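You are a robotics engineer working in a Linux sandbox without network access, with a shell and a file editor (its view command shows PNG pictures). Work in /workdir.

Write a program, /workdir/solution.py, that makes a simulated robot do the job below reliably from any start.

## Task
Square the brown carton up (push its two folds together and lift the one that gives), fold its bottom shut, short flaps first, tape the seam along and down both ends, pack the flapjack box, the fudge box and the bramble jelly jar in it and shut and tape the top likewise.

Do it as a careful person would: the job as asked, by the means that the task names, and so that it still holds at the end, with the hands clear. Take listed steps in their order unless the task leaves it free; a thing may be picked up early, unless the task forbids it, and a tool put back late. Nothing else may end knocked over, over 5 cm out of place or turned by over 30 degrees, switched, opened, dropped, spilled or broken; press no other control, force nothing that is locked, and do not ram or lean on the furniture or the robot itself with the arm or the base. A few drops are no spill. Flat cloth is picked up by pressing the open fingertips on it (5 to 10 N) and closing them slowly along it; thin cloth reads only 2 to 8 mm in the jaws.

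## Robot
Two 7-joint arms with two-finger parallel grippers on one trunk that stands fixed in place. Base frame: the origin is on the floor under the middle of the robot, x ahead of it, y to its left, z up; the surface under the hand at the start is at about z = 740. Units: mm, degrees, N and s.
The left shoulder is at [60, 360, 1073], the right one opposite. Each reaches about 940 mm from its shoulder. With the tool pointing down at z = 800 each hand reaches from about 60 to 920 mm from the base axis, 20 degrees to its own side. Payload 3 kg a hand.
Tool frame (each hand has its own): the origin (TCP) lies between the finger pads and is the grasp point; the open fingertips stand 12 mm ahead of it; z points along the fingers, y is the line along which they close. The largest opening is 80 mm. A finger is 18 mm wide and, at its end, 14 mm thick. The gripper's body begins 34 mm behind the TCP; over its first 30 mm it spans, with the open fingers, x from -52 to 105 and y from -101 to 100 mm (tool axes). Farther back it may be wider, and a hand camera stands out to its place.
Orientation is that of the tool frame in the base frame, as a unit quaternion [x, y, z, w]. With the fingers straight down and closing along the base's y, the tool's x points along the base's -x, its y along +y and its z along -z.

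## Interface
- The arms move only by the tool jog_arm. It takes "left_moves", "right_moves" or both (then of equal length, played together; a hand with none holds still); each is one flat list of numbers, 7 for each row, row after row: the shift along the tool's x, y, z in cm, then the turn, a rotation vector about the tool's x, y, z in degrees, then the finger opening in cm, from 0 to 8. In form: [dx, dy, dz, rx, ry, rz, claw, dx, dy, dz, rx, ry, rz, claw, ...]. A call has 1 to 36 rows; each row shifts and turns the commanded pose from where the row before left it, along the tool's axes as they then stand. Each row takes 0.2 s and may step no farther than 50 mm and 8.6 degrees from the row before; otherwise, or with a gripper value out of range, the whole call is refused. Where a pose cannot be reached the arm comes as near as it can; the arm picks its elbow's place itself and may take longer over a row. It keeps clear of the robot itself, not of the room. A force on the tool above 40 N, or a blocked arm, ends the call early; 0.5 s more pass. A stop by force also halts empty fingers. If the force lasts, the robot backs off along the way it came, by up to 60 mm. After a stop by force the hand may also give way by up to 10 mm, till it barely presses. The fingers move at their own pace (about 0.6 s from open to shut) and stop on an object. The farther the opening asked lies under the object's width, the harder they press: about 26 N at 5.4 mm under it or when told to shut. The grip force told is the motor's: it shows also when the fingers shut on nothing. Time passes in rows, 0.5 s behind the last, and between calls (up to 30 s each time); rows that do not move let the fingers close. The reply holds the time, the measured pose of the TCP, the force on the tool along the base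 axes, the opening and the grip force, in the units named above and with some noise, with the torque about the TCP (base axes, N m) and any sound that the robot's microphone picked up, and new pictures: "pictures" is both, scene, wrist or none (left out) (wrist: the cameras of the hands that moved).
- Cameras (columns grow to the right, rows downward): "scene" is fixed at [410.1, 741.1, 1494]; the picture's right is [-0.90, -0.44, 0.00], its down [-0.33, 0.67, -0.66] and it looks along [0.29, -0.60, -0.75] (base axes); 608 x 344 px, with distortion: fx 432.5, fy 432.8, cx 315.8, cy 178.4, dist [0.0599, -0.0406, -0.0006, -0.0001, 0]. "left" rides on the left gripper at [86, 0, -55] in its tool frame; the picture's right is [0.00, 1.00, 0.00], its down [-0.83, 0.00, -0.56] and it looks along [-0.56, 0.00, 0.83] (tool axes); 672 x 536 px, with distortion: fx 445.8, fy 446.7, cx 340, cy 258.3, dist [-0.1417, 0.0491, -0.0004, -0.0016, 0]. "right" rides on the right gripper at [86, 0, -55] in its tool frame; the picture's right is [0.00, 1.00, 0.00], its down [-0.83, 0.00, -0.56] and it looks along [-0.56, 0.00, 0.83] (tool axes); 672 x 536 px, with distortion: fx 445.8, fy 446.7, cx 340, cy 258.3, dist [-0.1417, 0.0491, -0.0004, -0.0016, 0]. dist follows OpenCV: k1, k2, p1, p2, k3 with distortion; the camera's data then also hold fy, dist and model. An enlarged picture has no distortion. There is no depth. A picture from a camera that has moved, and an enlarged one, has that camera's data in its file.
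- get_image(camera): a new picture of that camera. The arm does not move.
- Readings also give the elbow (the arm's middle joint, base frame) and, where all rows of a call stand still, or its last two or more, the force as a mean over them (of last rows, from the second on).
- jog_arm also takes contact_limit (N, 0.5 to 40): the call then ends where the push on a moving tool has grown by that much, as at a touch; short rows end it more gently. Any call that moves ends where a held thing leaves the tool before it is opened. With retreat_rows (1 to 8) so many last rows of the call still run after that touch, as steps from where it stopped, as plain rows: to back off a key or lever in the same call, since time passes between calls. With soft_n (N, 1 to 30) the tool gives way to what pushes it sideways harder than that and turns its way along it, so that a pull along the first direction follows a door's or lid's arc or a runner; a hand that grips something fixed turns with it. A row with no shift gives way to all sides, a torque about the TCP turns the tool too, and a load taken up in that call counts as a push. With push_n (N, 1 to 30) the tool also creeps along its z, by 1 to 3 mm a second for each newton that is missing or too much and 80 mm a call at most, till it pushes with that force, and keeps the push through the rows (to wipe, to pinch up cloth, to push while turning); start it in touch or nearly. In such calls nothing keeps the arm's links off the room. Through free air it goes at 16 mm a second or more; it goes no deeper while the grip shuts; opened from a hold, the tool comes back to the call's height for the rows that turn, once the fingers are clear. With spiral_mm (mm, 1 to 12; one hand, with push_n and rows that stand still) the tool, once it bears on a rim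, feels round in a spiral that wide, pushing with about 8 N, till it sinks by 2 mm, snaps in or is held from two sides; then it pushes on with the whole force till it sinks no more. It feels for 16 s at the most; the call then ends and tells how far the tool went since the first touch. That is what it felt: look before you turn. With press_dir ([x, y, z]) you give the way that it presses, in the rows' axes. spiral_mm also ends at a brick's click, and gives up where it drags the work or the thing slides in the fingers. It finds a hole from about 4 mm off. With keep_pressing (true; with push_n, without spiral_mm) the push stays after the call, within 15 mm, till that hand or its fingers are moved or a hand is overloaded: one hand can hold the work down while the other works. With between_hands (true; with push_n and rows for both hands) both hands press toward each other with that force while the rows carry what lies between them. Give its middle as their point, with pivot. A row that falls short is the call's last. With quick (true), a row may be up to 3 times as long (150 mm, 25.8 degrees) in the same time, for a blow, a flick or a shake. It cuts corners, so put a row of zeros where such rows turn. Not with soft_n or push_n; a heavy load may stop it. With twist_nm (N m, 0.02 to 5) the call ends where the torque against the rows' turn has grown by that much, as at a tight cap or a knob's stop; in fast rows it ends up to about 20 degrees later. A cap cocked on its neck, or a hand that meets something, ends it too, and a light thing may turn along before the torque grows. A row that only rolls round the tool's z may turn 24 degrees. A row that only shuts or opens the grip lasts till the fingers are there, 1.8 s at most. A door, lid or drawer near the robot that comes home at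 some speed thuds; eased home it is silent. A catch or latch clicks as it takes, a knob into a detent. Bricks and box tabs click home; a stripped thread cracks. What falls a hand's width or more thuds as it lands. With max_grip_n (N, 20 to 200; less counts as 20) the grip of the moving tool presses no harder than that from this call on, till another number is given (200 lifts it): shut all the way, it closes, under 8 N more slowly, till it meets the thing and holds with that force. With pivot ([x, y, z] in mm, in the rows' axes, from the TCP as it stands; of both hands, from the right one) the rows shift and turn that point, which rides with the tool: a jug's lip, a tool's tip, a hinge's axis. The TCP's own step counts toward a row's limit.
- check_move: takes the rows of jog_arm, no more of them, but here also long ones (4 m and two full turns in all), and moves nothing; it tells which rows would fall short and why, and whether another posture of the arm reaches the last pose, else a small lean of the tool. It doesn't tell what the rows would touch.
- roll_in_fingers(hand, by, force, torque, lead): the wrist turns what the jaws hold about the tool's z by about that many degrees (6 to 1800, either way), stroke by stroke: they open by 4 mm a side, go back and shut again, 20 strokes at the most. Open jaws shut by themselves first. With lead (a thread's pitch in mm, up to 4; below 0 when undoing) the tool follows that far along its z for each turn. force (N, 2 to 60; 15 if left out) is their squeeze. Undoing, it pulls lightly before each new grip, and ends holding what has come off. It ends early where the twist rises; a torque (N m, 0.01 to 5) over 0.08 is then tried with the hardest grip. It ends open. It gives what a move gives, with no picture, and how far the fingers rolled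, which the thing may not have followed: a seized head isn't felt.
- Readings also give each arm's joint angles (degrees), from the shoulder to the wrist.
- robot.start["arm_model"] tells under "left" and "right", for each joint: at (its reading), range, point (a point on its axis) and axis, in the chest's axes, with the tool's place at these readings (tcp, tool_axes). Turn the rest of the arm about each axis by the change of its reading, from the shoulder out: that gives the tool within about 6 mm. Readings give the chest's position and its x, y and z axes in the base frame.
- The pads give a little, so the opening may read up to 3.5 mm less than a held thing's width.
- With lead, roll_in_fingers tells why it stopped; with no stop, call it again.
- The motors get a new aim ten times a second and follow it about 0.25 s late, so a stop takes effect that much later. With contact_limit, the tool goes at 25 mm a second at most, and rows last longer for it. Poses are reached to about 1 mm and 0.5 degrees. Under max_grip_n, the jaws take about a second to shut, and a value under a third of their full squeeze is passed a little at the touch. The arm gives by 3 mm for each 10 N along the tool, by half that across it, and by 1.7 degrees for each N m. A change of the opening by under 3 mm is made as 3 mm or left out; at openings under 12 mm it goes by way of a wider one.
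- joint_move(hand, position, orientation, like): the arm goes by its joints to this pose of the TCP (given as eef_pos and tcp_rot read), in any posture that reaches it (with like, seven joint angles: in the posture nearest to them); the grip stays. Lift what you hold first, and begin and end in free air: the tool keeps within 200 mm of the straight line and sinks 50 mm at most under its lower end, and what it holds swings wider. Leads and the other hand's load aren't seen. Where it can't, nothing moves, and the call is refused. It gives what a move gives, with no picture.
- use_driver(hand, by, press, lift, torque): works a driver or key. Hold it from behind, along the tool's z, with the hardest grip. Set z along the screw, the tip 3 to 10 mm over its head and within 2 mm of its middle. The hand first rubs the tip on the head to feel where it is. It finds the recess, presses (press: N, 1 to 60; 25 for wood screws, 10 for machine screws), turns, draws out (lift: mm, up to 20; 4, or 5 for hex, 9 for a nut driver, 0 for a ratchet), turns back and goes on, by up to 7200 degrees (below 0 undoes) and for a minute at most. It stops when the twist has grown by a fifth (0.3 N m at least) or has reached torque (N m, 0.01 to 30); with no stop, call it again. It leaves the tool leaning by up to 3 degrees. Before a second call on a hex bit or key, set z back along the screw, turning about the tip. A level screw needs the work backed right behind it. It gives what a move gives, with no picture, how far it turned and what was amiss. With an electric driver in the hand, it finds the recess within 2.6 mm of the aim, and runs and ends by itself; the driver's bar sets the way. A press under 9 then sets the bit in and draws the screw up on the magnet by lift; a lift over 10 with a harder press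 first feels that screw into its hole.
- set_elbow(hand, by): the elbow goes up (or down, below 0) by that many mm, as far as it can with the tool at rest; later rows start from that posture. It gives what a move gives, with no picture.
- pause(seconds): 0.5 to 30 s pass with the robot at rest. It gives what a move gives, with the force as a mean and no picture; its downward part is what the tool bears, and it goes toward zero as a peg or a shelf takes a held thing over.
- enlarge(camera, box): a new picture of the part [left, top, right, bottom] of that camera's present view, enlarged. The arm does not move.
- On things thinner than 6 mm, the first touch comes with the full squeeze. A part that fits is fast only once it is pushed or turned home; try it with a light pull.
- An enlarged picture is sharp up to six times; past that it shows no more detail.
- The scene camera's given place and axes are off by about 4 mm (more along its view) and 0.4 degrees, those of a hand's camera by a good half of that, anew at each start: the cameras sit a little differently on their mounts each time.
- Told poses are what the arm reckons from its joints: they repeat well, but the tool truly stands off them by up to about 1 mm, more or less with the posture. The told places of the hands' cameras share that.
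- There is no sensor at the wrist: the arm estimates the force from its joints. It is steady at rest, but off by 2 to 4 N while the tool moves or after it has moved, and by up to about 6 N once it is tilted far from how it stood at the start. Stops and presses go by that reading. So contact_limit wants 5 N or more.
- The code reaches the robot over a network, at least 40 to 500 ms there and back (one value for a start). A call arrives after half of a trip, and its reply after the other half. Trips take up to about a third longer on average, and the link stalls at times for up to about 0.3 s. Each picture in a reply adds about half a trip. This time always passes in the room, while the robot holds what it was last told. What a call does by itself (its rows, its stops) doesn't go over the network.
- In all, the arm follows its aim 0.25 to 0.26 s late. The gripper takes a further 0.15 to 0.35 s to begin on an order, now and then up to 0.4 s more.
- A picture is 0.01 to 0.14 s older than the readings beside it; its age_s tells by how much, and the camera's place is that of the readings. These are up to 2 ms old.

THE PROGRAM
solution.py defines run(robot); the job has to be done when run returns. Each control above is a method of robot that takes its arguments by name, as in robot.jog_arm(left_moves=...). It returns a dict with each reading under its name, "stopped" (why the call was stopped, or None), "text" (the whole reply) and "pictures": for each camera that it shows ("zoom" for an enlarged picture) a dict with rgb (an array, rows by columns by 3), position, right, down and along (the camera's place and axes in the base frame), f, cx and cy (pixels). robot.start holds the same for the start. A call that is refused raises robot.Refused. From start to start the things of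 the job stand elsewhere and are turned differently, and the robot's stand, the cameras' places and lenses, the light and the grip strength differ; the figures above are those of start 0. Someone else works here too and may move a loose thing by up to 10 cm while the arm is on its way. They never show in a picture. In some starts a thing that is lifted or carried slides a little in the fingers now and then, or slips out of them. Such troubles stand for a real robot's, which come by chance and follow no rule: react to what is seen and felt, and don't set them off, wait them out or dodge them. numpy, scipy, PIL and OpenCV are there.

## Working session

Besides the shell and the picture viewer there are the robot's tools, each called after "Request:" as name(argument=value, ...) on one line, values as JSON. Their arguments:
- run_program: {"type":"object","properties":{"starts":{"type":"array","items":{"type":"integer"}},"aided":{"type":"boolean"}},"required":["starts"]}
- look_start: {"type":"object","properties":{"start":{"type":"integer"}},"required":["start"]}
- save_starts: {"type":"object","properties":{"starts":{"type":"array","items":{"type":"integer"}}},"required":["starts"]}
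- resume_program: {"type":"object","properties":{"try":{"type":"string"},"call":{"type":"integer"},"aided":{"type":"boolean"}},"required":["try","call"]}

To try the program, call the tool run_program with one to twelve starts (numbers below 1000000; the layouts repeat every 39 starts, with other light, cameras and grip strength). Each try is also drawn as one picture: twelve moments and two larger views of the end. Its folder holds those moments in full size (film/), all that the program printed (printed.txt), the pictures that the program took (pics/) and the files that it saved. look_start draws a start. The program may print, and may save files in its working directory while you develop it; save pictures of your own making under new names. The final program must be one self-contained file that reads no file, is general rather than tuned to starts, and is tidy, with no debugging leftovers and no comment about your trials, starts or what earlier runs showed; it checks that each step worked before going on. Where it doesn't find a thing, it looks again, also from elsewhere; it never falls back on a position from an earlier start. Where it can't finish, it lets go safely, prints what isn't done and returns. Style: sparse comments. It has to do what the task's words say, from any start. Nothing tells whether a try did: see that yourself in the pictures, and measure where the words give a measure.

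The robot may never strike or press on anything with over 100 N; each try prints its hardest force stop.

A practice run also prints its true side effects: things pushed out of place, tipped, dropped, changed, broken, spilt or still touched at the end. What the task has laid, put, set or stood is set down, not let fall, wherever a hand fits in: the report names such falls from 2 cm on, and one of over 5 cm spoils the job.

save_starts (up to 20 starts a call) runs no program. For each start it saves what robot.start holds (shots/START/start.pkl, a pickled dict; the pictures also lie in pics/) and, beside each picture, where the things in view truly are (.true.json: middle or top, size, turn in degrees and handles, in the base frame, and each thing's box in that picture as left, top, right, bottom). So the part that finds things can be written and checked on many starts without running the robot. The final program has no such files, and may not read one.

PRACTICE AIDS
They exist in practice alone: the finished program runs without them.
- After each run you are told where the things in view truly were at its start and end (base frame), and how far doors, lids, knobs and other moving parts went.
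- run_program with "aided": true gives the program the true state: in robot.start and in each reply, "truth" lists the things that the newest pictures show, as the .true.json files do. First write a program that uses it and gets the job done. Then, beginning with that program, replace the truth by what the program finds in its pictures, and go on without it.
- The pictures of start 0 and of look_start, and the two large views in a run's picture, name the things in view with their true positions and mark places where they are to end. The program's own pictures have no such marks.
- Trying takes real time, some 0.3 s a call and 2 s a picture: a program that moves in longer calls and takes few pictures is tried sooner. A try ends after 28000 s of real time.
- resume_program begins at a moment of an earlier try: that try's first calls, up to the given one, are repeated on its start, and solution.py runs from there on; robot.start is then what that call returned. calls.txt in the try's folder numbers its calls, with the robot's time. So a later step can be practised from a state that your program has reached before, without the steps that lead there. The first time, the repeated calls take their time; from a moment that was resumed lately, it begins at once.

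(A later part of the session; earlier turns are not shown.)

```bash
cd /workdir; sed -n 283,445p src/50_job.py
```

```text
            if twist is None:
                raise Trouble('the flat carton is not to be seen')
            bot.move({h: [shift(0, 0, 30) @ bot.aim[h] @ turn(Z, twist)] for h in HANDS})
            views += [eyes.view(h) for h in HANDS]
        flat.pose = found.pose
        balance(views + [scene], flat)
        self.board.pose = Finder(self.board, views + [scene], flat.solids()).search(self.board.seeds(flat.pose, (100, 200)), (), 50)[1]
        return views

    def survey(self):
        """Finds everything, and from several views of board and carton how the hands' cameras sit."""
        board, flat = self.board, self.flat
        first, views = self.find_board(), []
        for h in HANDS:
            bearings = vec(125, 160, 90, 195, 60) * SIDE[h] + yaw_of(board.pose)
            for target, order, distance in ((flat.pose[:3, 3], 0, 450), (flat.pose[:3, 3], 2, 450), (apply(board.pose, 300 * SIDE[h] * Y), 1, 380)):
                views += self.view_of(h, target, np.roll(bearings, -order), flat.slopes, distance)
        balance(first + views, board)
        if not self.find(flat, views, flat.pose, (120, 120)):
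            self.locate(flat)
        finder = Finder(board, first + views, flat.solids())
        guesses = [(finder, finder.search([board.pose], (), 30)[1], (), ()), (Finder(flat, flat.views), flat.pose, (), ())]
        fits = fit(guesses, cameras=[self.eyes.cameras[h] for h in HANDS], reaches=(12, 8, 5, 4, 3))
        if not fits[0].sure:
            raise Trouble('the packing board is not to be seen')
        board.pose, flat.pose = (found.pose for found in fits)
        self.note('survey %.2f %.2f' % (fits[0].share, fits[1].share))
        for thing in self.about[1:]:
            for v, u in ((0, 300), (0, -300), (100, 380), (0, 0), (None, None)):
                if self.find(thing, views, board.pose, (240, 500)):
                    break
                if u is None:
                    raise Trouble('the %s is not to be seen' % thing.name)
                views = views[-6:] + self.views_of(thing, 2, apply(board.pose, (v, u, 0)))

    def approach(self, thing, make, opening, options=((),), moves=False, lead=0):
        """Goes to the start of the plan that `make` gives for one of the options, and `lead` steps on,
        and looks from there whether the thing is still in its place."""
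        doubted = None
        for _ in range(4):
            plans = [make(*option) for option in options]
            k = self.ready(plans, opening, thing, moves)
            if lead:
                self.bot.move(part(plans[k], 1, 1 + lead), step=30)
            if (doubted is not None and apart(doubted, thing.pose, 1) < 4) or self.confirm(thing):
                return make(*options[k])
            if lead:
                self.bot.move(part(plans[k], 0, 1))
            doubted = thing.pose
            self.locate(thing)
        raise Trouble('the %s does not stay in its place' % thing.name)

    def approach_both(self, path, styles, opening):
        options = self.pairings(path, styles, opening, self.carton)[1]
        return self.approach(self.carton, lambda *pair: {h: path(h, *s) for h, s in zip(HANDS, pair)}, opening, options, True)

    def working_eases(self, place):
        bottom, top = (place @ shift(0, 0, LONG_WALL + z) for z in (FLAP, CARD))
        room = margin(Box(ORIGIN, (-135, -84, 0), (135, 84, 60)).points(20), [place, place], self.solids(self.flat))
        yield max(room / 25 - 2, room / 400)
        yield self.ease(in_turns(taping_legs(top).values()), 22, *self.about)
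        yield self.ease(in_turns(taping_legs(bottom).values()), 22, self.flat, self.gun)
        for lying in (False, True):
            sample = Carton()
            sample.becomes(SHUT, OPEN, lying)
            yield self.pairings(partial(tipping_path, sample, place, place), PITCHES, 40, self.flat)[0]
        for frame in (bottom, top):
            yield self.ease(in_turns(pinning_legs(frame)), 80, self.flat)
            yield 3 * self.ease(short_flaps_plan(frame), 0, self.flat)

    def choose_station(self):
        """The place on the board where both arms can do all the work on the carton."""
        board, best = self.board.pose, 0
        slant = -yaw_of(board)
        likely = board @ planar(np.interp(np.linalg.norm(board[:2, 3]), [590, 690], [-35, -82]) - slant / 2, 10 + 1.2 * slant, 1.4 * slant - 20)
        places = [board @ planar(v, u, yaw) for v in (-35, -60, -82, -104) for u in (10, -20, 40, 60, 80) for yaw in range(-36, 61, 6)]
        for count, place in enumerate(sorted(places, key=partial(apart, likely))):
            score = 1
            for ease in self.working_eases(place):
                score = min(score, ease)
                if score <= best:
                    break
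            else:
                best, self.work = score, place
                self.bot.note('station', ii(apply(inv(board), place[:3, 3])), round(yaw_of(inv(board) @ place)), count, '%.2f' % best)
            if best > max(.1, .65 - count / 120):
                return
        if not best:
            raise Trouble('there is no place on the board where both arms can work')

    def choose_squaring(self):
        """Where the flat carton must lie to be squared up, where it then ends, and which hands lean inward."""
        board, flat, near, best = self.board.pose, self.flat.pose, self.solids(self.flat), (0,)
        outline, tube = self.flat.parts(ORIGIN, ())[0].points(20), corners((-130, -84, 10), (130, 84, 40))
        v0, u0 = apply(inv(board), flat[:3, 3])[:2]
        v1, u1 = apply(inv(board), self.work[:3, 3])[:2]
        for stretch, v, u in itertools.product((0, 15), (v0, -20, -75), (u0, -18, -33, 0, -48)):
            start = board @ planar(v, u, yaw_of(inv(board) @ flat))
            way = margin(outline, [blend(flat, start, .3), start], near) / 5 if apart(flat, start) > 1 else 1
            for goal in (board @ planar(v1, u1, 0), board @ planar(-120, 115, 0)):
                for inward in ((), ('left',), ('right',), HANDS):
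                    plan = squaring_plan(start, goal, inward, stretch)
                    score = min(way, margin(tube, [goal, goal], near) / 10, self.bot.freedom(plan, dict.fromkeys(HANDS, 60), near))
                    if score > .55:
                        break
                if score > best[0]:
                    best = max(best, (min(score, self.ease(plan, 60, self.flat)), start, goal, inward, stretch), key=lambda b: b[0])
                    self.bot.note('squaring', round(v), round(u), ii(apply(inv(board), goal[:3, 3])), inward, stretch, '%.2f %.2f' % (score, best[0]))
                if best[0] > .55:
                    return best[1:]
        if not best[0]:
            raise Trouble('there is no room to square the carton up')
        return best[1:]

    def drag_flat(self, there):
        def make(yaw, h):
            here, press = self.flat.pose, planar(0, LENGTH - WIDTH, yaw, 12) @ facing(-Z, -X)
            return {h: [shift(0, 0, z) @ T @ press for T, z in ((here, 150), (here, 25), (here, 4), (there, 4), (there, 150))]}

        (h, path), = self.approach(self.flat, make, 80, list(itertools.product((0, 60, -60), HANDS))).items()
        self.bot.go(h, path[1], grip=80)
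        self.bot.go(h, path[2], step=7)
        self.note('pressed')
        self.bot.go(h, path[3], step=10)
        self.bot.go(h, path[4])
        self.flat.pose = there
        self.locate(self.flat)

    def square_up(self):
        bot = self.bot
        for attempt in range(3):
            start, *style = self.choose_squaring()
            if apart(start, self.flat.pose) > 4:
                self.drag_flat(start)
            else:
                break
        plan = self.approach(self.flat, lambda: squaring_plan(self.flat.pose, *style), 60)
        bot.move(part(plan, 1, 3), dict.fromkeys(HANDS, 60), step=25)
        self.note('tare')
        bot.move(part(plan, 3, 5), step=5)
        self.note('lift')
        bot.move(part(plan, 5, 14), step=12, swing=4)
        self.note('open')
        bot.go('right', *plan['right'][14:], step=30)
        bot.go('left', *plan['left'][14:20], step=12)
        self.note('over')
        bot.wait(14)
        bot.go('left', *plan['left'][18:13:-1], *plan['left'][20:], step=20)
        self.about[0], self.carton.pose = self.carton, style[0]
        self.carton.becomes(OPEN, OPEN, lying=True)
        if not self.sees(self.carton) or abs(self.carton.form[0]) > 15:
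            self.about[0] = self.flat
            self.locate(self.flat)
            raise Trouble('the carton did not square up')
        self.note('squared')

    def slide(self, there):
        bot = self.bot
        styles = [(pitch, camera_up) for pitch in (0, -35, 35) for camera_up in (False, True)]
        plan = self.approach_both(partial(sliding_path, self.carton, there), styles, 80)
        bot.move(part(plan, 1, 2), dict.fromkeys(HANDS, 80), step=30)
        bot.move(part(plan, 2, 6), step=8, swing=4)
        bot.move(part(plan, 6), step=35)
```

```bash
cd /workdir; cat src/30_bot.py src/35_things.py
```

```text
# How an arm gets to a path: by a jog, or by swings to postures; with its balls while coming and its sweep along the path.
Way = collections.namedtuple('Way', 'score cost swings coming along')


class Bot:
    """The robot's controls in terms of poses in the base frame."""

    def __init__(self, robot):
        self.robot, self.now = robot, robot.start
        self.arm = {h: Arm(h, vec(60, 360 * SIDE[h], 1073)) for h in HANDS}
        self.aim = {h: self.measured(h) for h in HANDS}
        self.opening = {h: self.width(h) for h in HANDS}
        self.load = {h: [] for h in HANDS}

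    def call(self, name, **args):
        reply = getattr(self.robot, name)(**args)
        if 'left_eef_pos' in reply:
            self.now = reply
        return reply

    def measured(self, h):
        return pose(self.now[h + '_eef_pos'], Rotation.from_quat(self.now[h + '_tcp_rot']).as_matrix())

    def width(self, h):
        return self.now[h + '_gripper_width']

    def joints(self, h):
        return vec(*self.now[h + '_joint angles'])

    def wait(self, seconds):
        self.call('pause', seconds=float(seconds))

    def holds(self, h, solids=(), balls=()):
        """From now on these solids (base frame) and balls (tool frame) ride with the hand."""
        self.load[h] = [solid.moved(inv(self.aim[h])) for solid in solids]
        self.arm[h].carry(list(balls))

    def move(self, paths, grip=None, step=45, swing=8, **options):
        """Plays the paths together. False if a touch that was asked for ended it early."""
        self.opening.update(grip or {})
        count = max(len(p) for p in paths.values())
        paths = {h: [self.aim[h]] + list(p) + [p[-1]] * (count - len(p)) for h, p in paths.items()}
        poses, legs = dense(paths, step, swing)
        for first in range(0, len(legs) - 1, 36):
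            last = min(first + 36, len(legs) - 1)
            rows = {h + '_moves': [float(v) for A, B in zip(p[first:last], p[first + 1:last + 1])
                                   for v in (*apply(inv(A), B[:3, 3]) / 10, *np.degrees(rotvec(A, B)),
                                             min(8, self.opening[h] / 10))] for h, p in poses.items()}
            reply = self.call('jog_arm', **rows, **options)
            short = any('out of reach' in key for key in reply)
            for h, p in poses.items():
                self.aim[h] = self.measured(h) if reply['stopped'] or short else p[last]
            if short:
                raise Trouble('a hand did not reach its place')
            if 'as much as was asked' in (reply['stopped'] or ''):
                return False
            self.check(reply)
        return True

    def go(self, h, *path, grip=None, **options):
        return self.move({h: path}, None if grip is None else {h: grip}, **options)

    def ways(self, h, path, boxes, lasting):
        arm, here, found = self.arm[h], self.joints(h), []
        if path is None:
            return [Way(1, 0, [], arm.balls([here, here]), arm.sweep(here, []))]
        first, coming = arm.follow(here[None], [blend(self.aim[h], path[0], t) for t in np.linspace(0, 1, 10)], boxes, None)
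        if first[0] > 0:
            score, track = arm.follow(coming[:, -1], path, lasting)
            found.append(Way(min(score[0], 2 * first[0]), 0, [], arm.balls(coming[0]), arm.sweep(track[0], lasting)))
        # With the second joint near zero a swing may end in another posture than the one asked for.
        courses = [(score, .1 + np.linalg.norm(track[0] - here) / 1400 + max(0, .3 - abs(track[0, 1]) / 40), track)
                   for score, track in arm.courses(path, lasting)]
        for score, cost, track in sorted(courses, key=lambda c: 2 * c[1] - c[0])[::1 + len(courses) // 10]:
            clear, stops, course = arm.route(here, track[0], boxes)
            found.append(Way(min(score, clear), cost * len(stops), stops, arm.balls(course), arm.sweep(track, lasting)))
        return [w for w in found if w.score > 0]

    def ease(self, plan, grip, furniture, near):
        """How well a plan would go once the arms were at its start."""
        free, options = self.freedom(plan, grip, near), []
        for h, path in plan.items():
            courses = self.arm[h].courses(path, furniture + near) if free > 0 else []
            if not courses:
                return 0
            options.append([(score, self.arm[h].sweep(track, furniture)) for score, track in courses[::1 + len(courses) // 10]])
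        if len(plan) == 1:
            return min(free, options[0][0][0])
        n, best = min(len(path) for path in plan.values()), 0
        for (a, A), (b, B) in itertools.product(*options):
            if min(a, b) > best:
                best = max(best, min(a, b, harmony(A, B, n)))
        return min(free, best)

    def choose(self, plan, boxes, lasting):
        """The score of a plan (a path for one hand or both), and the hands' ways to it in the order in which they go."""
        best = -np.inf, 0, None
        for a, b in itertools.product(*[self.ways(h, plan.get(h), boxes, lasting) for h in HANDS]):
            if min(a.score, b.score) - a.cost - b.cost > best[0]:
                n = min(len(a.along.room), len(b.along.room)) if len(plan) == 2 else None
                coming = [min(gap_between(p.coming[1:], q.coming[0]).min(), gap_between(p.coming[-1], q.coming[1:]).min())
                          for p, q in ((a, b), (b, a))]
                score = min(a.score, b.score, harmony(a.along, b.along, n), max(coming) / 25)
                if score > 0 and score - a.cost - b.cost > best[0]:
                    best = score - a.cost - b.cost, score, list(zip(HANDS, (a, b)))[::1 if coming[0] >= coming[1] else -1]
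        return best[1:]

    def ready(self, plans, grip, furniture, near, touched=(), moved=()):
        """Takes the first plan that goes easily, else the best, and brings the hands to its start. Gives its number.
        On the plan itself the hands may come to what is `touched`, and what is `moved` is out of the way."""
        tried, lasting = [], [*furniture, *near, *touched]
        for plan in plans:
            free = self.freedom(plan, grip, near)
            score, order = self.choose(plan, [*lasting, *moved], lasting) if free > 0 else (0, None)
            tried.append((min(score, free), order))
            if tried[-1][0] > .55:
                break
        k = int(np.argmax([score for score, _ in tried]))
        (score, order), plan = tried[k], plans[k]
        self.note('ready', k, [round(float(t[0]), 2) for t in tried], order and [(h[0], *[ii(q) for q in w.swings]) for h, w in order if h in plan])
        if score <= 0:
            raise NoWay('the arms have no way to their next move')
        for h, way in order:
            if h in plan:
                self.opening[h] = grip.get(h, self.opening[h])
                for joints in way.swings:
                    self.swing_to(h, plan[h][0] if joints is way.swings[-1] else self.arm[h].tool(joints), joints)
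                if not way.swings:
                    self.go(h, plan[h][0])
        return k

    def freedom(self, plan, grip, near):
        """How well the hands themselves keep off the near things."""
        return min(margin(np.vstack([part.points(12) for part in hand_parts(grip.get(h, self.opening[h]))]), path, near) / 8
                   for h, path in plan.items()) if near else 1

    def swing_to(self, h, T, joints, splits=2):
        """A swing that the robot refuses is made in halves."""
        try:
            reply = self.call('joint_move', hand=h, position=T[:3, 3].tolist(), like=joints.tolist(),
                              orientation=Rotation.from_matrix(T[:3, :3]).as_quat().tolist())
        except self.robot.Refused as refusal:
            self.note('refused', str(refusal)[:300])
            if not splits:
                raise NoWay('the %s arm found no way to its next move' % h) from None
            halfway = (self.joints(h) + joints) / 2
            self.swing_to(h, self.arm[h].tool(halfway), halfway, splits - 1)
            return self.swing_to(h, T, joints, splits - 1)
        self.aim[h] = self.measured(h) if reply['stopped'] else T
        self.check(reply)

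    def check(self, reply):
        if reply['stopped']:
            raise (Dropped if 'left the tool' in reply['stopped'] else Trouble)('a move was ' + reply['stopped'].split(';')[0])


# The things. A thing's pose lies on the board under its middle; its form holds what else is to be found about it.

# The carton: inner half length and half width, half heights of the walls, flap length, card thickness.
LENGTH, WIDTH, LONG_WALL, SHORT_WALL, FLAP, CARD = 115, 80, 50.5, 47, 80, 3.5
# The angles of the long and the short flaps.
OPEN, SPREAD, TUCKED, AJAR, SHUT = (0, 0), (-60, 0), (-60, 64), (44, 70), (90, 90)
BOARD_LEVEL, BOARD_SIZE = 752, (338, 797, 12)


class Thing:
    pose, form, doubt, views = None, (), (), ()
    # For finding it: the colours that tell nothing, the rim round its outline, and the steps of a search.
    neutral, rim, step, yaws = (), 4, 50, (-25, 0, 25)
    slopes, watchers = (25, 45), HANDS

    def parts(self, T, form):
        raise NotImplementedError

    def marks(self, T, form):
        """The parts that show in the thing's colours."""
        return self.parts(T, form)

    def seeds(self, centre, reach):
        xs, ys = (np.arange(-(r // self.step), r // self.step + 1) * self.step for r in reach)
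        return [centre @ planar(x, y, a) for x in xs for y in ys for a in self.yaws]

    def guesses(self, inset):
        """The forms that it may have so far inside the board's edge, each with its doubt; the likeliest first."""
        return [(self.form, self.doubt)]

    def solids(self):
        return [] if self.pose is None else self.parts(self.pose, self.form)


class Board(Thing):
    name, colours, neutral, height, range, rim = 'packing board', ['blue'], ['navy'], 0, 500, 12

    def parts(self, T, form):
        x, y, z = BOARD_SIZE
        return [Box(T, (-x / 2, -y / 2, -z), (x / 2, y / 2, 0))]

    def inset(self, T):
        return np.inf if self.pose is None else (vec(*BOARD_SIZE) / 2 - np.abs(apply(inv(self.pose), T[:3, 3])))[:2].min()


class Flat(Thing):
    """The carton as it comes; its pose is under the crease between the two walls that lie below."""
    name, colours, neutral, height, range, rim = 'flat carton', ['brown'], ['beige'], 0, 450, 24

    def parts(self, T, form):
        x = LONG_WALL + FLAP
        return [Box(T, (-x, -2 * WIDTH, 0), (x, 2 * LENGTH, 2 * CARD))]

    def marks(self, T, form):
        gape = 2 * WIDTH * sin(2)
        panels = [(0, 0, 0, LENGTH, LONG_WALL), (-2 * WIDTH, gape, -2, WIDTH, SHORT_WALL),
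                  (-2 * WIDTH, CARD + gape, 0, LENGTH, LONG_WALL), (2 * (LENGTH - WIDTH), CARD + gape, -2, WIDTH, SHORT_WALL)]
        return [Box(T @ shift(0, y, z) @ turn(X, slope), (-x, inset, 0), (x, 2 * half - inset, CARD))
                for y, z, slope, half, high in panels for x, inset in ((high, 0), (high + FLAP, 3))]


class Carton(Thing):
    """Its form: the shear, then the angles of the flaps that are up (or far, while it lies)."""
    name, colours, neutral, range, slopes, rim = 'carton', ['brown', 'orange'], ['beige'], 400, (48, 35), 12

    def becomes(self, up, down=None, lying=False):
        self.up, self.down, self.lying, self.views = up, down or self.down, lying, ()
        self.height = LENGTH + CARD if lying else LONG_WALL + (CARD if self.down == SHUT else FLAP)
        self.form = (self.form[0] if len(self.form) else 0, *up, *up)
        self.doubt = (4, *[.1 if angle >= 88 else 2 if angle == 0 else 10 for angle in up + up])

    @property
    def frame(self):
        return self.pose @ shift(0, 0, self.height)

    def parts(self, T, form):
        shear, walls, ups, downs = form[0], [], [], []
        T = T @ shift(0, 0, self.height) @ (turn(Y, 90) @ turn(Z, -shear) if self.lying else ORIGIN)
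        for k, angle in enumerate(form[1:]):
            side = T @ turn(Z, 180 * (k // 2))
            if k % 2:
                wall, half, high = side @ planar(LENGTH, 0, shear - 90), WIDTH, SHORT_WALL
            else:
                wall, half, high = side @ shift(-WIDTH * sin(shear), WIDTH * cos(shear), 0), LENGTH, LONG_WALL
            walls.append(Box(wall, (-half, 0, -high), (half, CARD, high)))
            for flaps, end, a in ((ups, wall, angle), (downs, wall @ turn(Y, 180), self.down[k % 2])):
                flaps.append(Box(end @ shift(0, 0, high) @ turn(X, a), (3 - half, 0, 0), (half - 3, CARD, FLAP)))
        return walls + ups + downs

    def solids(self):
        x, y, z = LENGTH + CARD, WIDTH + CARD, LONG_WALL + FLAP
        if self.lying:
            return [Box(self.frame, (-z, -y, -x), (z, y, x))]
        return [Box(self.frame, (-x, -y, -self.height), (x, y, LONG_WALL + CARD))] + super().solids()[4:8]


class Gun(Thing):
    name, colours, height, range, step, watchers = 'tape gun', ['navy'], 29, 320, 25, ['right']

    def parts(self, T, form):
        T = T @ shift(0, 0, self.height)
        return [Can(T @ shift(35, 10, 0), 52.5, -24, 24), Box(T, (-153, -28, -15), (-25, -6, 15)),
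                Can(T @ shift(141.5, -50.5, 0), 12, -26, 26)]

    def marks(self, T, form):
        T = T @ shift(0, 0, self.height)
        return [Can(T @ shift(36, 9.2, 0), 36.8, 24.6, 25.6), Box(T, (-151.5, -27.8, -14.6), (-24.2, -7.9, 14.1))]


class Good(Thing):
    """Its form: its two tilts and how much higher it stands."""
    form, doubt, range, lying = (0, 0, 0), (.1, .1, .1), 260, False
    neutral, step, yaws = ['grey', 'beige'], 30, (-45, 0, 45, 90)

    def __init__(self, name, colour, *size):
        self.name, self.colours, self.size, self.height = name, [colour], vec(*size), size[2] / 2

    def middle(self, T, form):
        return T @ shift(0, 0, self.height + form[2]) @ turn(X, form[0]) @ turn(Y, form[1])

    def parts(self, T, form):
        return [Box(self.middle(T, form), -self.size / 2, self.size / 2)]

    def guesses(self, inset):
        return [((0, 0, 0), self.doubt)] + [((tilt, 0, -3), (10, 10, 5)) for tilt in (-12, 12) if inset < 12]


class Jar(Good):
    """Of a standing jar the lid is sought, of a lying one the jelly too."""
    step = 20

    def lies(self, lying):
        self.lying, self.colours, self.yaws = (True, ['red', 'pink'], Good.yaws) if lying else (False, ['red'], (0,))
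        return self

    def parts(self, T, form):
        return [Can(self.middle(T, form), self.size[0] / 2, -self.height, self.height)]

    def lid(self, T, form):
        return [Can(self.middle(T, form), 24.3, self.height - 11.3, self.height - .6)]

    def marks(self, T, form):
        return [Can(self.middle(T, form), 24.3, 5 - self.height, self.height - .6)] if self.lying else self.lid(T, form)

    def guesses(self, inset):
        z = (self.size[0] / 2 - self.height) * self.lying - BOARD_SIZE[2] * (inset < -8)
        return [((0, 90 * self.lying, z), self.doubt)]
```

```bash
cd /workdir; cat src/40_vision.py; cat dev/hook.py
```

```text
# Sight. A colour is the logarithm of red and of blue over green.
COLOURS = {'blue': [(-.22, .16)], 'navy': [(-.44, .41)], 'grey': [(-.02, .02)], 'beige': [(.08, -.13)], 'brown': [(.19, -.28)],
           'orange': [(.38, -.62)], 'green': [(-.42, -.27)], 'pink': [(.35, .16)], 'red': [(.8, -.03), (.45, -.03)]}
BORDER, SHRINK, EDGE_DOUBT = 24, 4, 3
Edges = collections.namedtuple('Edges', 'view rows pixels scale sought')


class Fit(collections.namedtuple('Fit', 'pose form spread share count')):
    """Beside the result: how uncertain its place is, and what share and number of outline points lie on edges."""

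    @property
    def sure(self):
        return self.spread < 4 and self.share > .25 and self.count > 20


class Camera:
    """What is learnt about a camera: its colour cast, and its shift and turn on its mount."""

    def __init__(self):
        self.cast, self.slip = np.zeros(2, np.float32), np.zeros(6)


class View:
    def __init__(self, picture, camera, hidden):
        height, width = picture['rgb'].shape[:2]
        K = np.array([[picture['f'], 0, picture['cx']], [0, picture.get('fy', picture['f']), picture['cy']], [0, 0, 1]])
        self.camera, self.size = camera, (width + 2 * BORDER, height + 2 * BORDER)
        self.focus, self.centre = K.diagonal()[:2], K[:2, 2] + BORDER
        self.pose = pose(picture['position'], np.column_stack([picture[axis] for axis in ('right', 'down', 'along')]))
        maps = cv2.initUndistortRectifyMap(K, vec(*picture.get('dist', [0] * 5)), None, K + BORDER * np.outer(X + Y, Z), self.size, cv2.CV_32FC1)
        rgb = cv2.GaussianBlur(cv2.remap(picture['rgb'].astype(np.float32), *maps, cv2.INTER_LINEAR), (0, 0), 1) + 4
        self.chroma = np.log(rgb[..., ::2] / rgb[..., 1:2])
        clear = ((np.abs(maps[0] - width / 2) < width / 2 - 4) & (np.abs(maps[1] - height / 2) < height / 2 - 4)).astype(np.uint8)
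        self.clear = clear & ~cv2.dilate(self.shadow(hidden), np.ones((13, 13), np.uint8))
        self.weight = self.clear * np.clip(rgb.max(2) / 20 - .5, 0, 1)

    def project(self, P, slip=None):
        """The pixels and the depths of the points."""
        slip = self.camera.slip if slip is None else slip
        T = self.pose @ pose(slip[:3], cv2.Rodrigues(np.radians(slip[3:]))[0])
        P = (P - T[:3, 3]) @ T[:3, :3]
        return P[..., :2] / np.maximum(P[..., 2:], 1) * self.focus + self.centre, P[..., 2]

    def hulls(self, clouds):
        """For each cloud of points its number, the numbers of the points round its outline, and their pixels."""
        for k, (pixels, depth) in enumerate(zip(*self.project(clouds))):
            ahead = np.flatnonzero(depth > 15)
            if len(ahead) > 2:
                ring = ahead[cv2.convexHull(pixels[ahead].astype(np.float32), returnPoints=False)[:, 0]]
                yield k, ring, pixels[ring]

    def shadow(self, solids):
        mask = np.zeros(self.size[::-1], np.uint8)
        for _, _, hull in self.hulls(wires(solids)):
            cv2.fillConvexPoly(mask, np.int32(16 * hull), 1, shift=4)
        return mask

    def evidence(self, colours, neutral=()):
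        """1 where one of the colours shows, -1 where another does, 0 where a neutral one or nothing does."""
        red, blue = cv2.split(self.chroma - self.camera.cast)

        def nearest(names):
            return np.sqrt(np.min([(red - r) ** 2 + (blue - b) ** 2 for name in names for r, b in COLOURS[name]], 0))

        own, other = nearest(colours), nearest(set(COLOURS) - {*colours, *neutral})
        between = nearest(neutral) if neutral else np.inf
        lead = np.maximum(np.minimum(other, between) - own, 0) - np.maximum(np.minimum(own, between) - other, 0)
        return np.float32(np.clip(lead / .08, -1, 1) * self.weight)


def balance(views, thing):
    """Sets the cameras' casts so that the thing has its colour."""
    for camera in {view.camera for view in views}:
        seen = np.vstack([view.chroma[view.shadow(thing.solids()) * view.evidence(thing.colours, thing.neutral) > 0]
                          for view in views if view.camera is camera])
        if len(seen) > 1000:
            camera.cast = np.float32(np.median(seen, 0) - COLOURS[thing.colours[0]][0])


def wires(solids):
    return np.reshape([solid.wire() for solid in solids], (-1, 84, 3))


class Finder:
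    """Finds one thing in some views."""

    def __init__(self, thing, views, covers=()):
        self.thing, self.views = thing, views
        self.maps = [view.evidence(thing.colours, thing.neutral) * (1 - view.shadow(covers)) for view in views]
        self.small = [cv2.resize(m, None, fx=1 / SHRINK, fy=1 / SHRINK, interpolation=cv2.INTER_AREA) for m in self.maps]

    def score(self, clouds):
        """How well the thing's colour fills the outline and keeps out of a rim round it, and how much of it is inside."""
        score = inside = 0
        for view, small in zip(self.views, self.small):
            hulls = [np.int32(16 * (hull + .5) / SHRINK - 8) for _, _, hull in view.hulls(clouds)]
            canvas, own = np.zeros(small.shape, np.uint8), np.maximum(small, 0)
            cv2.polylines(canvas, hulls, True, 2, self.thing.rim, shift=4)
            for hull in hulls:
                cv2.fillConvexPoly(canvas, hull, 1, shift=4)
            score += np.vdot(canvas == 1, small) - 2 * np.vdot(canvas == 2, own)
            inside += np.vdot(canvas == 1, own)
        return score, inside

    def search(self, seeds, form, step, tries=2):
        """Climbs from the best of the seeds to the best pose. Gives its score and the pose."""
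        clouds, found = wires(self.thing.marks(ORIGIN, form)), []
        moves = np.array([(cos(a), sin(a), 0) for a in range(0, 360, 60)] + [Z, -Z]) * (1, 1, 50 / np.abs(clouds).max())

        def rate(poses):
            return np.array([self.score(apply(T, clouds)) for T in poses])

        ratings = rate(seeds)
        for k in np.unique(np.argsort(-ratings, 0)[:tries]):
            score, T, stride = ratings[k, 0], seeds[k], step / 2
            for _ in range(40):
                near = [T @ planar(*stride * move) for move in moves]
                scores = rate(near)[:, 0]
                score, T, stride = (scores.max(), near[scores.argmax()], stride) if scores.max() > score else (score, T, stride / 2)
                if stride < 2:
                    break
            found.append((score, T))
        return max(found, key=lambda f: f[0])

    def find(self, seeds, board):
        """The best fit of the thing near one of the seeds, or None if it does not show."""
        thing, best = self.thing, None
        start = self.search(seeds, thing.guesses(np.inf)[0][0], thing.step)[1]
        for form, doubt in thing.guesses(board.inset(start)):
            score, T = self.search([start @ turn(Z, a) for a in thing.yaws], form, thing.step / 2, 1)
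            found, = fit([(self, T, form, doubt)])
            if score > 0 and found.sure and (not best or found.count > 1.15 * best.count):
                best = found
        return best

    def edges(self, T, form, reach):
        """For each view: points of the outline (as mixtures of wire points), and the edges that show across it there."""
        marks, across = self.thing.marks(T, form), np.arange(-reach - 4, reach + 5)
        clouds = wires(marks)
        for view, evidence in zip(self.views, self.maps):
            rows = [(k, i, j, t, *unit((b - a)[::-1] * (1, -1))) for k, ring, hull in view.hulls(clouds)
                    for i, j, a, b in zip(ring, np.roll(ring, -1), hull, np.roll(hull, -1, 0))
                    for n in [round(np.linalg.norm(clouds[k, i] - clouds[k, j]) / 4)] for t in (np.arange(n) + .5) / max(n, 1)]
            rows = np.reshape(rows, (-1, 6))
            pixels, depth = view.project(mixed(clouds, rows))
            lines = np.float32(pixels[:, None] + across[:, None] * rows[:, None, 4:])

            def along(image):
                return cv2.remap(image, lines, None, cv2.INTER_LINEAR)

            shown = along(view.clear).all(1) & (along(view.shadow(marks))[:, reach + 6] == 0) if len(rows) else []
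            if not np.any(shown):
                continue
            rows, pixels, depth, lines = rows[shown], pixels[shown], depth[shown], lines[shown]
            runs, chroma = cv2.blur(along(evidence), (3, 1)), along(view.chroma)
            inside, outside = runs[:, 1:-7], runs[:, 7:-1]
            change = np.linalg.norm(chroma[:, 2:] - chroma[:, :-2], axis=2)
            strength = change[:, 3:-3] * (inside - outside) * (inside > -.3)
            n, k = np.arange(len(rows)), strength.argmax(1)
            a, b, c = (change[n, k + d] for d in (2, 3, 4))
            offset = k - reach + np.clip((c - a) / np.maximum(2 * (2 * b - a - c), 1e-6), -1, 1)
            seen = strength[n, k] > .07
            yield Edges(view, rows[seen], (pixels + offset[:, None] * rows[:, 4:])[seen], depth[seen] / view.focus[0], len(rows))


def mixed(clouds, rows):
    k, i, j = rows[:, :3].T.astype(int)
    return clouds[k, i] + rows[:, 3:4] * (clouds[k, j] - clouds[k, i])


def fit(guesses, leeway=30, cameras=(), reaches=(12, 7, 4, 3)):
    """Lays the things' outlines on the edges that show, from a guess (finder, pose, form, doubt) for each;
    the slips of the cameras that are given are found along with them."""
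    priors = [vec(leeway, leeway, leeway / 2, *doubt) for *_, doubt in guesses] + [vec(1.5, 1.5, 1.5, .17, .17, .17)] * len(cameras)
    cuts, prior = np.cumsum([len(p) for p in priors])[:-1], np.concatenate(priors)

    def states(x):
        return [(T @ planar(*p[:3]), np.add(form, p[3:])) for (_, T, form, _), p in zip(guesses, np.split(x * prior, cuts))]

    def misses(x):
        slips, out = dict(zip(cameras, np.split(x * prior, cuts)[len(guesses):])), []
        for (finder, *_), state, group in zip(guesses, states(x), edges):
            clouds = wires(finder.thing.marks(*state))
            out.append(np.concatenate([[]] + [
                ((e.view.project(mixed(clouds, e.rows), slips.get(e.view.camera))[0] - e.pixels) * e.rows[:, 4:]).sum(1) * e.scale for e in group]))
        return out

    x = np.zeros(len(prior))
    for reach in reaches:
        edges = [list(finder.edges(*state, reach)) for (finder, *_), state in zip(guesses, states(x))]
        r, first = np.concatenate(misses(x)), x
        J = np.column_stack([np.concatenate(misses(x + 1e-3 * e)) - r for e in np.eye(len(x))]) / 1e-3
        for _ in range(8):
            weights = 1 / (1 + ((r + J @ (x - first)) / (.3 * reach)) ** 2) / EDGE_DOUBT ** 2
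            H = J.T @ (weights[:, None] * J) + np.eye(len(x))
            x = np.linalg.solve(H, J.T @ (weights * (J @ first - r)))
        for camera, slip in zip(cameras, np.split(x * prior, cuts)[len(guesses):]):
            camera.slip = slip
    spreads = np.split(np.sqrt(inv(H).diagonal()) * prior, cuts)
    return [Fit(*state, spread[:2].max(), (np.abs(r) < 1.5).sum() / max(1, sum(e.sought for e in group)), (np.abs(r) < 1.5).sum())
            for state, spread, r, group in zip(states(x), spreads, misses(x), edges)]


class Eyes:
    """Takes pictures and keeps the things' poses up to date from them."""

    def __init__(self, bot, board):
        self.bot, self.board, self.cameras = bot, board, collections.defaultdict(Camera)

    def view(self, name, reply=None):
        bot = self.bot
        picture = (reply or bot.call('get_image', camera=name))['pictures'][name]
        if name in HANDS:
            hidden = [part.moved(bot.measured(name)) for part in hand_parts(bot.width(name))[3:] + bot.load[name]]
        else:
            hidden = [Box(shift(x, y, z), [-r] * 3, [r] * 3) for h in HANDS for x, y, z, r in bot.arm[h].balls(bot.joints(h))[0]]
        return View(picture, self.cameras[name], hidden)

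    def find(self, thing, views, centre, reach, covers=()):
        """Searches round the centre. True if the thing shows there. What `covers` holds might be taken for a lying jar."""
        looks = [copy.copy(thing).lies(lying) for lying in (False, True)] if isinstance(thing, Jar) else [thing]
        fits = [Finder(look, views, covers if k else ()).find(look.seeds(centre, reach), self.board) for k, look in enumerate(looks)]
        k = np.argmax([found.share - .2 * k if found else -1 for k, found in enumerate(fits)])
        self.bot.note('find', thing.name, [found and '%.1f %.2f %d' % found[2:] for found in fits])
        if fits[k]:
            thing.pose, thing.form, thing.views = fits[k].pose, fits[k].form, views
            if isinstance(thing, Jar) and thing.lies(k).lying:
                thing.pose = max(thing.pose, thing.pose @ planar(4, 0, 180), key=lambda T: sum(
                    np.vdot(view.shadow(thing.lid(T, thing.form)), view.evidence(['red'])) for view in views))
        return bool(fits[k])

    def unmoved(self, thing, views):
        """Whether the views show the thing where it is thought to be; a small thing's pose is refined by them."""
        finder, T = Finder(thing, views), thing.pose
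        doubt = thing.guesses(self.board.inset(T))[-1][1]
        here, = fit([(finder, T, thing.form, doubt)], leeway=3)
        other, = fit([(finder, finder.search(thing.seeds(T, (60, 60)), thing.form, thing.step)[1], thing.form, doubt)], leeway=10)
        self.bot.note('confirm', thing.name, '%.1f' % apart(here.pose, T), '%.1f %.2f %d' % here[2:], '%.1f %d' % (apart(other.pose, T), other.count))
        near, far = (apart(found.pose, T, 0 if isinstance(thing, Jar) else 1) for found in (here, other))
        if not here.sure or near > 9 or (other.count > 1.15 * here.count and far > 9):
            return False
        if thing.views and isinstance(thing, (Good, Gun)):
            thing.pose, thing.form = fit([(Finder(thing, [*thing.views, *views]), T, thing.form, doubt)], reaches=(7, 5, 4))[0][:2]
        return True

    def shows(self, good, carton, views):
        """Whether the good's colour shows in the carton's opening."""
        opening = [Box(carton.frame, (-LENGTH, -WIDTH, SHORT_WALL), (LENGTH, WIDTH, LONG_WALL))]
        counts = [(view.shadow(opening) * view.evidence(good.colours, good.neutral) > .5).sum() for view in views]
        self.bot.note('shows', counts)
        return max(counts, default=0) > 200

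    def changed(self, carton, before):
        """Whether the carton shows better as it should be now than as it was, or with any one flap as it was."""
        rivals = [(before, before.form)] if before.lying != carton.lying else [
            (carton, np.where(np.arange(5) == k, before.form, carton.form))
            for k in range(1, 5) if abs(before.up[1 - k % 2] - carton.up[1 - k % 2]) > 30]
        now, *others = (fit([(Finder(thing, carton.views), carton.pose, form, thing.doubt)], reaches=(7, 4, 3))[0].count
                        for thing, form in [(carton, carton.form), *rivals])
        self.bot.note('changed', now, ii(np.subtract(others, now)))
        return max(others, default=0) < now + 12

    def taped(self, carton):
        """For the seam and the two ends: whether the strip shows there, or None where no view tells."""
        end, top, verdicts = LENGTH + CARD, LONG_WALL + CARD, []
        lines = [(np.linspace((20 - end, 0, top), (end - 20, 0, top), 20), Z)]
        lines += [(np.linspace((side * end, 0, top - 6), (side * end, 0, top - 44), 10), side * X) for side in (-1, 1)]
        for line, normal in lines:
            points, gains = apply(carton.frame, line + vec(-45, -9, 9, 45)[:, None, None] * Y), []
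            for view in carton.views:
                pixels = np.float32(view.project(points)[0])
                clear, chroma = (cv2.remap(image, pixels, None, cv2.INTER_LINEAR) for image in (view.clear, view.chroma))
                if unit(view.pose[:3, 3] - points.mean((0, 1))) @ carton.frame[:3, :3] @ normal > .15 and clear.mean() > .9:
                    warmth = chroma[..., 0] - chroma[..., 1]
                    gains.append(np.percentile(warmth[1:3].min(0) - warmth[::3].mean(0), 20))
            self.bot.note('strip', ['%.2f' % g for g in gains])
            verdicts.append(max(gains) > .08 if gains else None)
        return verdicts

# ---------------------------------------------------------------- dev hooks
import os, pickle, time, re
np.set_printoptions(precision=1, suppress=True, linewidth=200)
LOG=open('log.txt','w'); os.makedirs('ev',exist_ok=True); os.makedirs('st',exist_ok=True)
def log(*a): print(*a,file=LOG,flush=True)
def ii(v): return '('+','.join('%d'%round(float(a)) for a in v)+')'
DRY='tmp/dry' in os.getcwd()
TR={}; DEV={'n':0,'job':None,'t0':time.time(),'last':time.time(),'limit':4800,'bias':{h:np.zeros(3) for h in HANDS},'cpu':0,'ev':0,'fresh':set()}
def take(r):
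    t=r.get('truth')
    if t:
        things=t['things'] if isinstance(t,dict) else t
        for a in things: TR[a['name'].replace('brown carton ','')]=a
        DEV['fresh']={a['name'] for a in things}
_call=Bot.call
def call(self,name,**kw):
    DEV['n']+=1; DEV['cpu']+=time.time()-DEV['last']; DEV['last']=None
    q0={h:self.joints(h) for h in HANDS}; T0=dict(self.aim)
    try: r=_call(self,name,**kw)
    finally: DEV['last']=time.time()
    take(r)
    if DEV['n']>1300 or time.time()-DEV['t0']>DEV['limit']: log('WATCHDOG calls/time'); os._exit(1)
    if name=='jog_arm' and not DRY:
        for h in HANDS:
            if h+'_moves' in kw:
                q,T=q0[h],T0[h]
                for m in np.reshape(kw[h+'_moves'],(-1,7)): T=T@pose(m[:3]*10,cv2.Rodrigues(np.radians(m[3:6]))[0]); q=self.arm[h].solve(q,T,2)[0][0]
                if np.abs(self.joints(h)-q).max()>12: log('  ! %d swerve'%DEV['n'],h,ii(q0[h]),ii(q),ii(self.joints(h)),'other',ii(self.joints(OTHER[h])))
    if name=='joint_move' and np.abs(self.joints(kw['hand'])-kw['like']).max()>12: log('  ! %d other posture'%DEV['n'],kw['hand'],ii(kw['like']),ii(self.joints(kw['hand'])))
    std=('time','eef_pos','tcp_rot','contact_force','wrist_torque','gripper_width','grasp_force','joint angles','elbow','chest','text','pictures','truth','stopped','arm_model','joints allow','so far','mean force','taken')
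    extra={k:v for k,v in r.items() if not any(t in k for t in std)}
    if r.get('stopped') or extra: log('  !',DEV['n'],name,(r.get('stopped') or '')[:110],str(extra)[:300])
    return r
Bot.call=call
class Loader(pickle.Unpickler):
    def persistent_load(self,name): return globals()[name] if isinstance(name,str) else load_view(*name)
class Dumper(pickle.Pickler):
    def persistent_id(self,o):
        if isinstance(o,View): return (o.file,o.name)
        return o.__name__ if isinstance(o,type) and globals().get(o.__name__) is o and o.__module__==Job.__module__ else None
def dump(o,name):
    if not DRY:
        with open(name,'wb') as f: Dumper(f).dump(o)
def load_view(file,name):
    p,hidden=Loader(open(file,'rb')).load(); p['rgb']=cv2.imdecode(p.pop('png'),1)
    v=View.__new__(View); _view_init(v,p,DEV['cameras'][name],hidden); v.file,v.name=file,name; return v
_view_init=View.__init__
def view_init(self,picture,camera,hidden):
    _view_init(self,picture,camera,hidden)
    self.name=[k for k,c in DEV['cameras'].items() if c is camera][0]; self.file=os.path.abspath('ev/v%03d_%s.pkl'%(DEV['n'],self.name))
    p=dict(picture); p['png']=cv2.imencode('.png',p.pop('rgb'))[1]; dump((p,hidden),self.file)
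View.__init__=view_init
def tplanar(name,z=752,dyaw=0):
    t=[v for k,v in TR.items() if k.endswith(name)][0]; return planar(*t['centre'][:2],t['yaw']+dyaw,z)
def t_pose(j,th):
    if th is j.board: return tplanar('packing board',dyaw=90),()
    if th is j.flat: return tplanar('brown carton',dyaw=90)@shift(0,-115,0),()
    if th is j.gun: return tplanar('tape gun'),()
    if th is j.carton:
        f,bk=vec(*TR['brown carton']['centre']),vec(*TR['back wall']['centre']); exp=th.pose
        if th.lying: d=vec(*TR['front top flap']['centre'])-TR['front bottom flap']['centre'] if abs(TR.get('front bottom flap',{}).get('now',0))<20 else (f-bk)@turn(Z,90)[:3,:3]; a=np.degrees(np.arctan2(d[1],d[0]))
        else: a=TR['brown carton']['yaw']
        return planar(*(f+bk)[:2]/2,yaw_of(exp)+wrap(a-yaw_of(exp),180),752),th.form
    t=TR[th.name]; B=j.board.pose; T=planar(*t['centre'][:2],t['yaw'],752); dz=t['centre'][2]-752-th.height; tilt=t.get('tilt',0)
    if tilt>45: return planar(*t['centre'][:2],yaw_of(B)+92,752),(0,90,dz)
    if isinstance(th,Jar): return shift(T[:3,3]),(0,0,0)
    a=Rotation.from_matrix((inv(T)@turn(B[:3,0],-tilt)@T)[:3,:3]).as_euler('XYZ',degrees=True)
    return T,(a[0],a[1],dz)
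def error(th):
    try: T,form=t_pose(DEV['job'],th); D=inv(T)@th.pose
    except Exception: return None,''
    return (T,form),'err(%.1f,%.1f,%.1f)'%(D[0,3],D[1,3],0 if isinstance(th,Jar) and not th.lying else wrap(yaw_of(D),180))
def spy(name):
    inner=getattr(Eyes,name)
    def outer(self,thing,*a):
        before=copy.copy(thing); DEV['ev']+=1; k=DEV['ev']; DEV['notes']=[]
        r=inner(self,thing,*a); notes=DEV.pop('notes'); truth,e=error(thing) if name in('find','unmoved') and thing.pose is not None else (None,'')
        dump(dict(kind=name,thing=before,args=a,result=r,after=thing,truth=truth,TR=TR,board=self.board,cameras={k:(c.cast,c.slip) for k,c in self.cameras.items()}),'ev/e%03d_%03d.pkl'%(DEV['n'],k))
        moved='moved %d'%apart(before.pose,thing.pose,1) if before.pose is not None and apart(before.pose,thing.pose,1)>6 else ''
        log('    %s%d e%d'%('' if np.all(r) else 'NO ',DEV['n'],k),*notes,e,moved,ii(thing.form) if name=='find' and len(thing.form) else '')
        return r
    setattr(Eyes,name,outer)
def note(self,tag):
    b=self.bot; c=TR.get('brown carton',{}); Bi=inv(self.board.pose) if self.board.pose is not None else ORIGIN; F={h:vec(*b.now[h+'_contact_force']) for h in HANDS}
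    if tag in('tare','come'): DEV['bias']=F
    if tag in('tare','above','aside','round','off','let go','leave','steady'): return
    if tag.startswith('survey'): tag+=' board %s flat %s'%(error(self.board)[1],error(self.flat)[1])
    s=' '.join('%s e%s F%s'%(h[0],ii(b.measured(h)[:3,3]-b.aim[h][:3,3]),ii(F[h]-DEV['bias'][h])) for h in HANDS)
    w=' '.join('%s%s'%(n[:2],ii(apply(Bi,TR[n]['centre']))) for n in ('brown carton','back wall') if n in TR)
    log(DEV['n'],'%.0fs'%b.now['time'],tag,s,'|',w,c.get('yaw'),c.get('tilt'),' '.join(''.join(w[0] for w in n.split())+'=%.0f'%t['now'] for n,t in sorted(TR.items()) if 'now' in t and abs(t['now'])>1 and n!='back wall'))
Job.note=note
Bot.note=lambda self,*a: DEV['notes'].extend(a) if 'notes' in DEV else log('   ',*a)
_persist=Job.persist
def persist(self,step):
    b=self.bot; name=getattr(step,'__name__','pack'); DEV['step']=DEV.get('step',-1)+1
    if DEV['step']<DEV.get('skip',0): return
    log('== %d %s call %d real %.0f cpu %.0f'%(DEV['step'],name,DEV['n'],time.time()-DEV['t0'],DEV['cpu']))
    dump((DEV['n'],DEV['step'],b.aim,b.opening,TR,{k:v for k,v in self.__dict__.items() if k not in('bot','eyes')},{k:(c.cast,c.slip) for k,c in self.eyes.cameras.items()}),'st/%d.pkl'%DEV['step'])
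    return _persist(self,step)
Job.persist=persist
def start(robot,res=None):
    j=Job(robot); DEV['job']=j; DEV['cameras']=j.eyes.cameras
    for name in('find','unmoved','changed','taped','shows'): spy(name)
    if res:
        DEV['n'],DEV['skip'],j.bot.aim,j.bot.opening,T,d,cams=Loader(open('/workdir/runs/%s/st/%d.pkl'%res,'rb')).load(); TR.update(T); j.__dict__.update(d); j.eyes.board=j.board
        for k,(cast,slip) in cams.items(): j.eyes.cameras[k].cast,j.eyes.cameras[k].slip=cast,slip
    take(robot.start)
    return j
def watchdog():
    while True:
        time.sleep(5); last=DEV['last']
        if last and time.time()-last>600: log('WATCHDOG compute'); os._exit(1)
def run(robot):
    import threading; threading.Thread(target=watchdog,daemon=True).start()
    try: experiment(robot)
    except Exception:
        import traceback; log(*[l for l in traceback.format_exc().splitlines() if 'File' in l or l[:1] not in ' '][-6:])
    log('end call',DEV['n'],'real %.0f s cpu %.0f'%(time.time()-DEV['t0'],DEV['cpu']))
```

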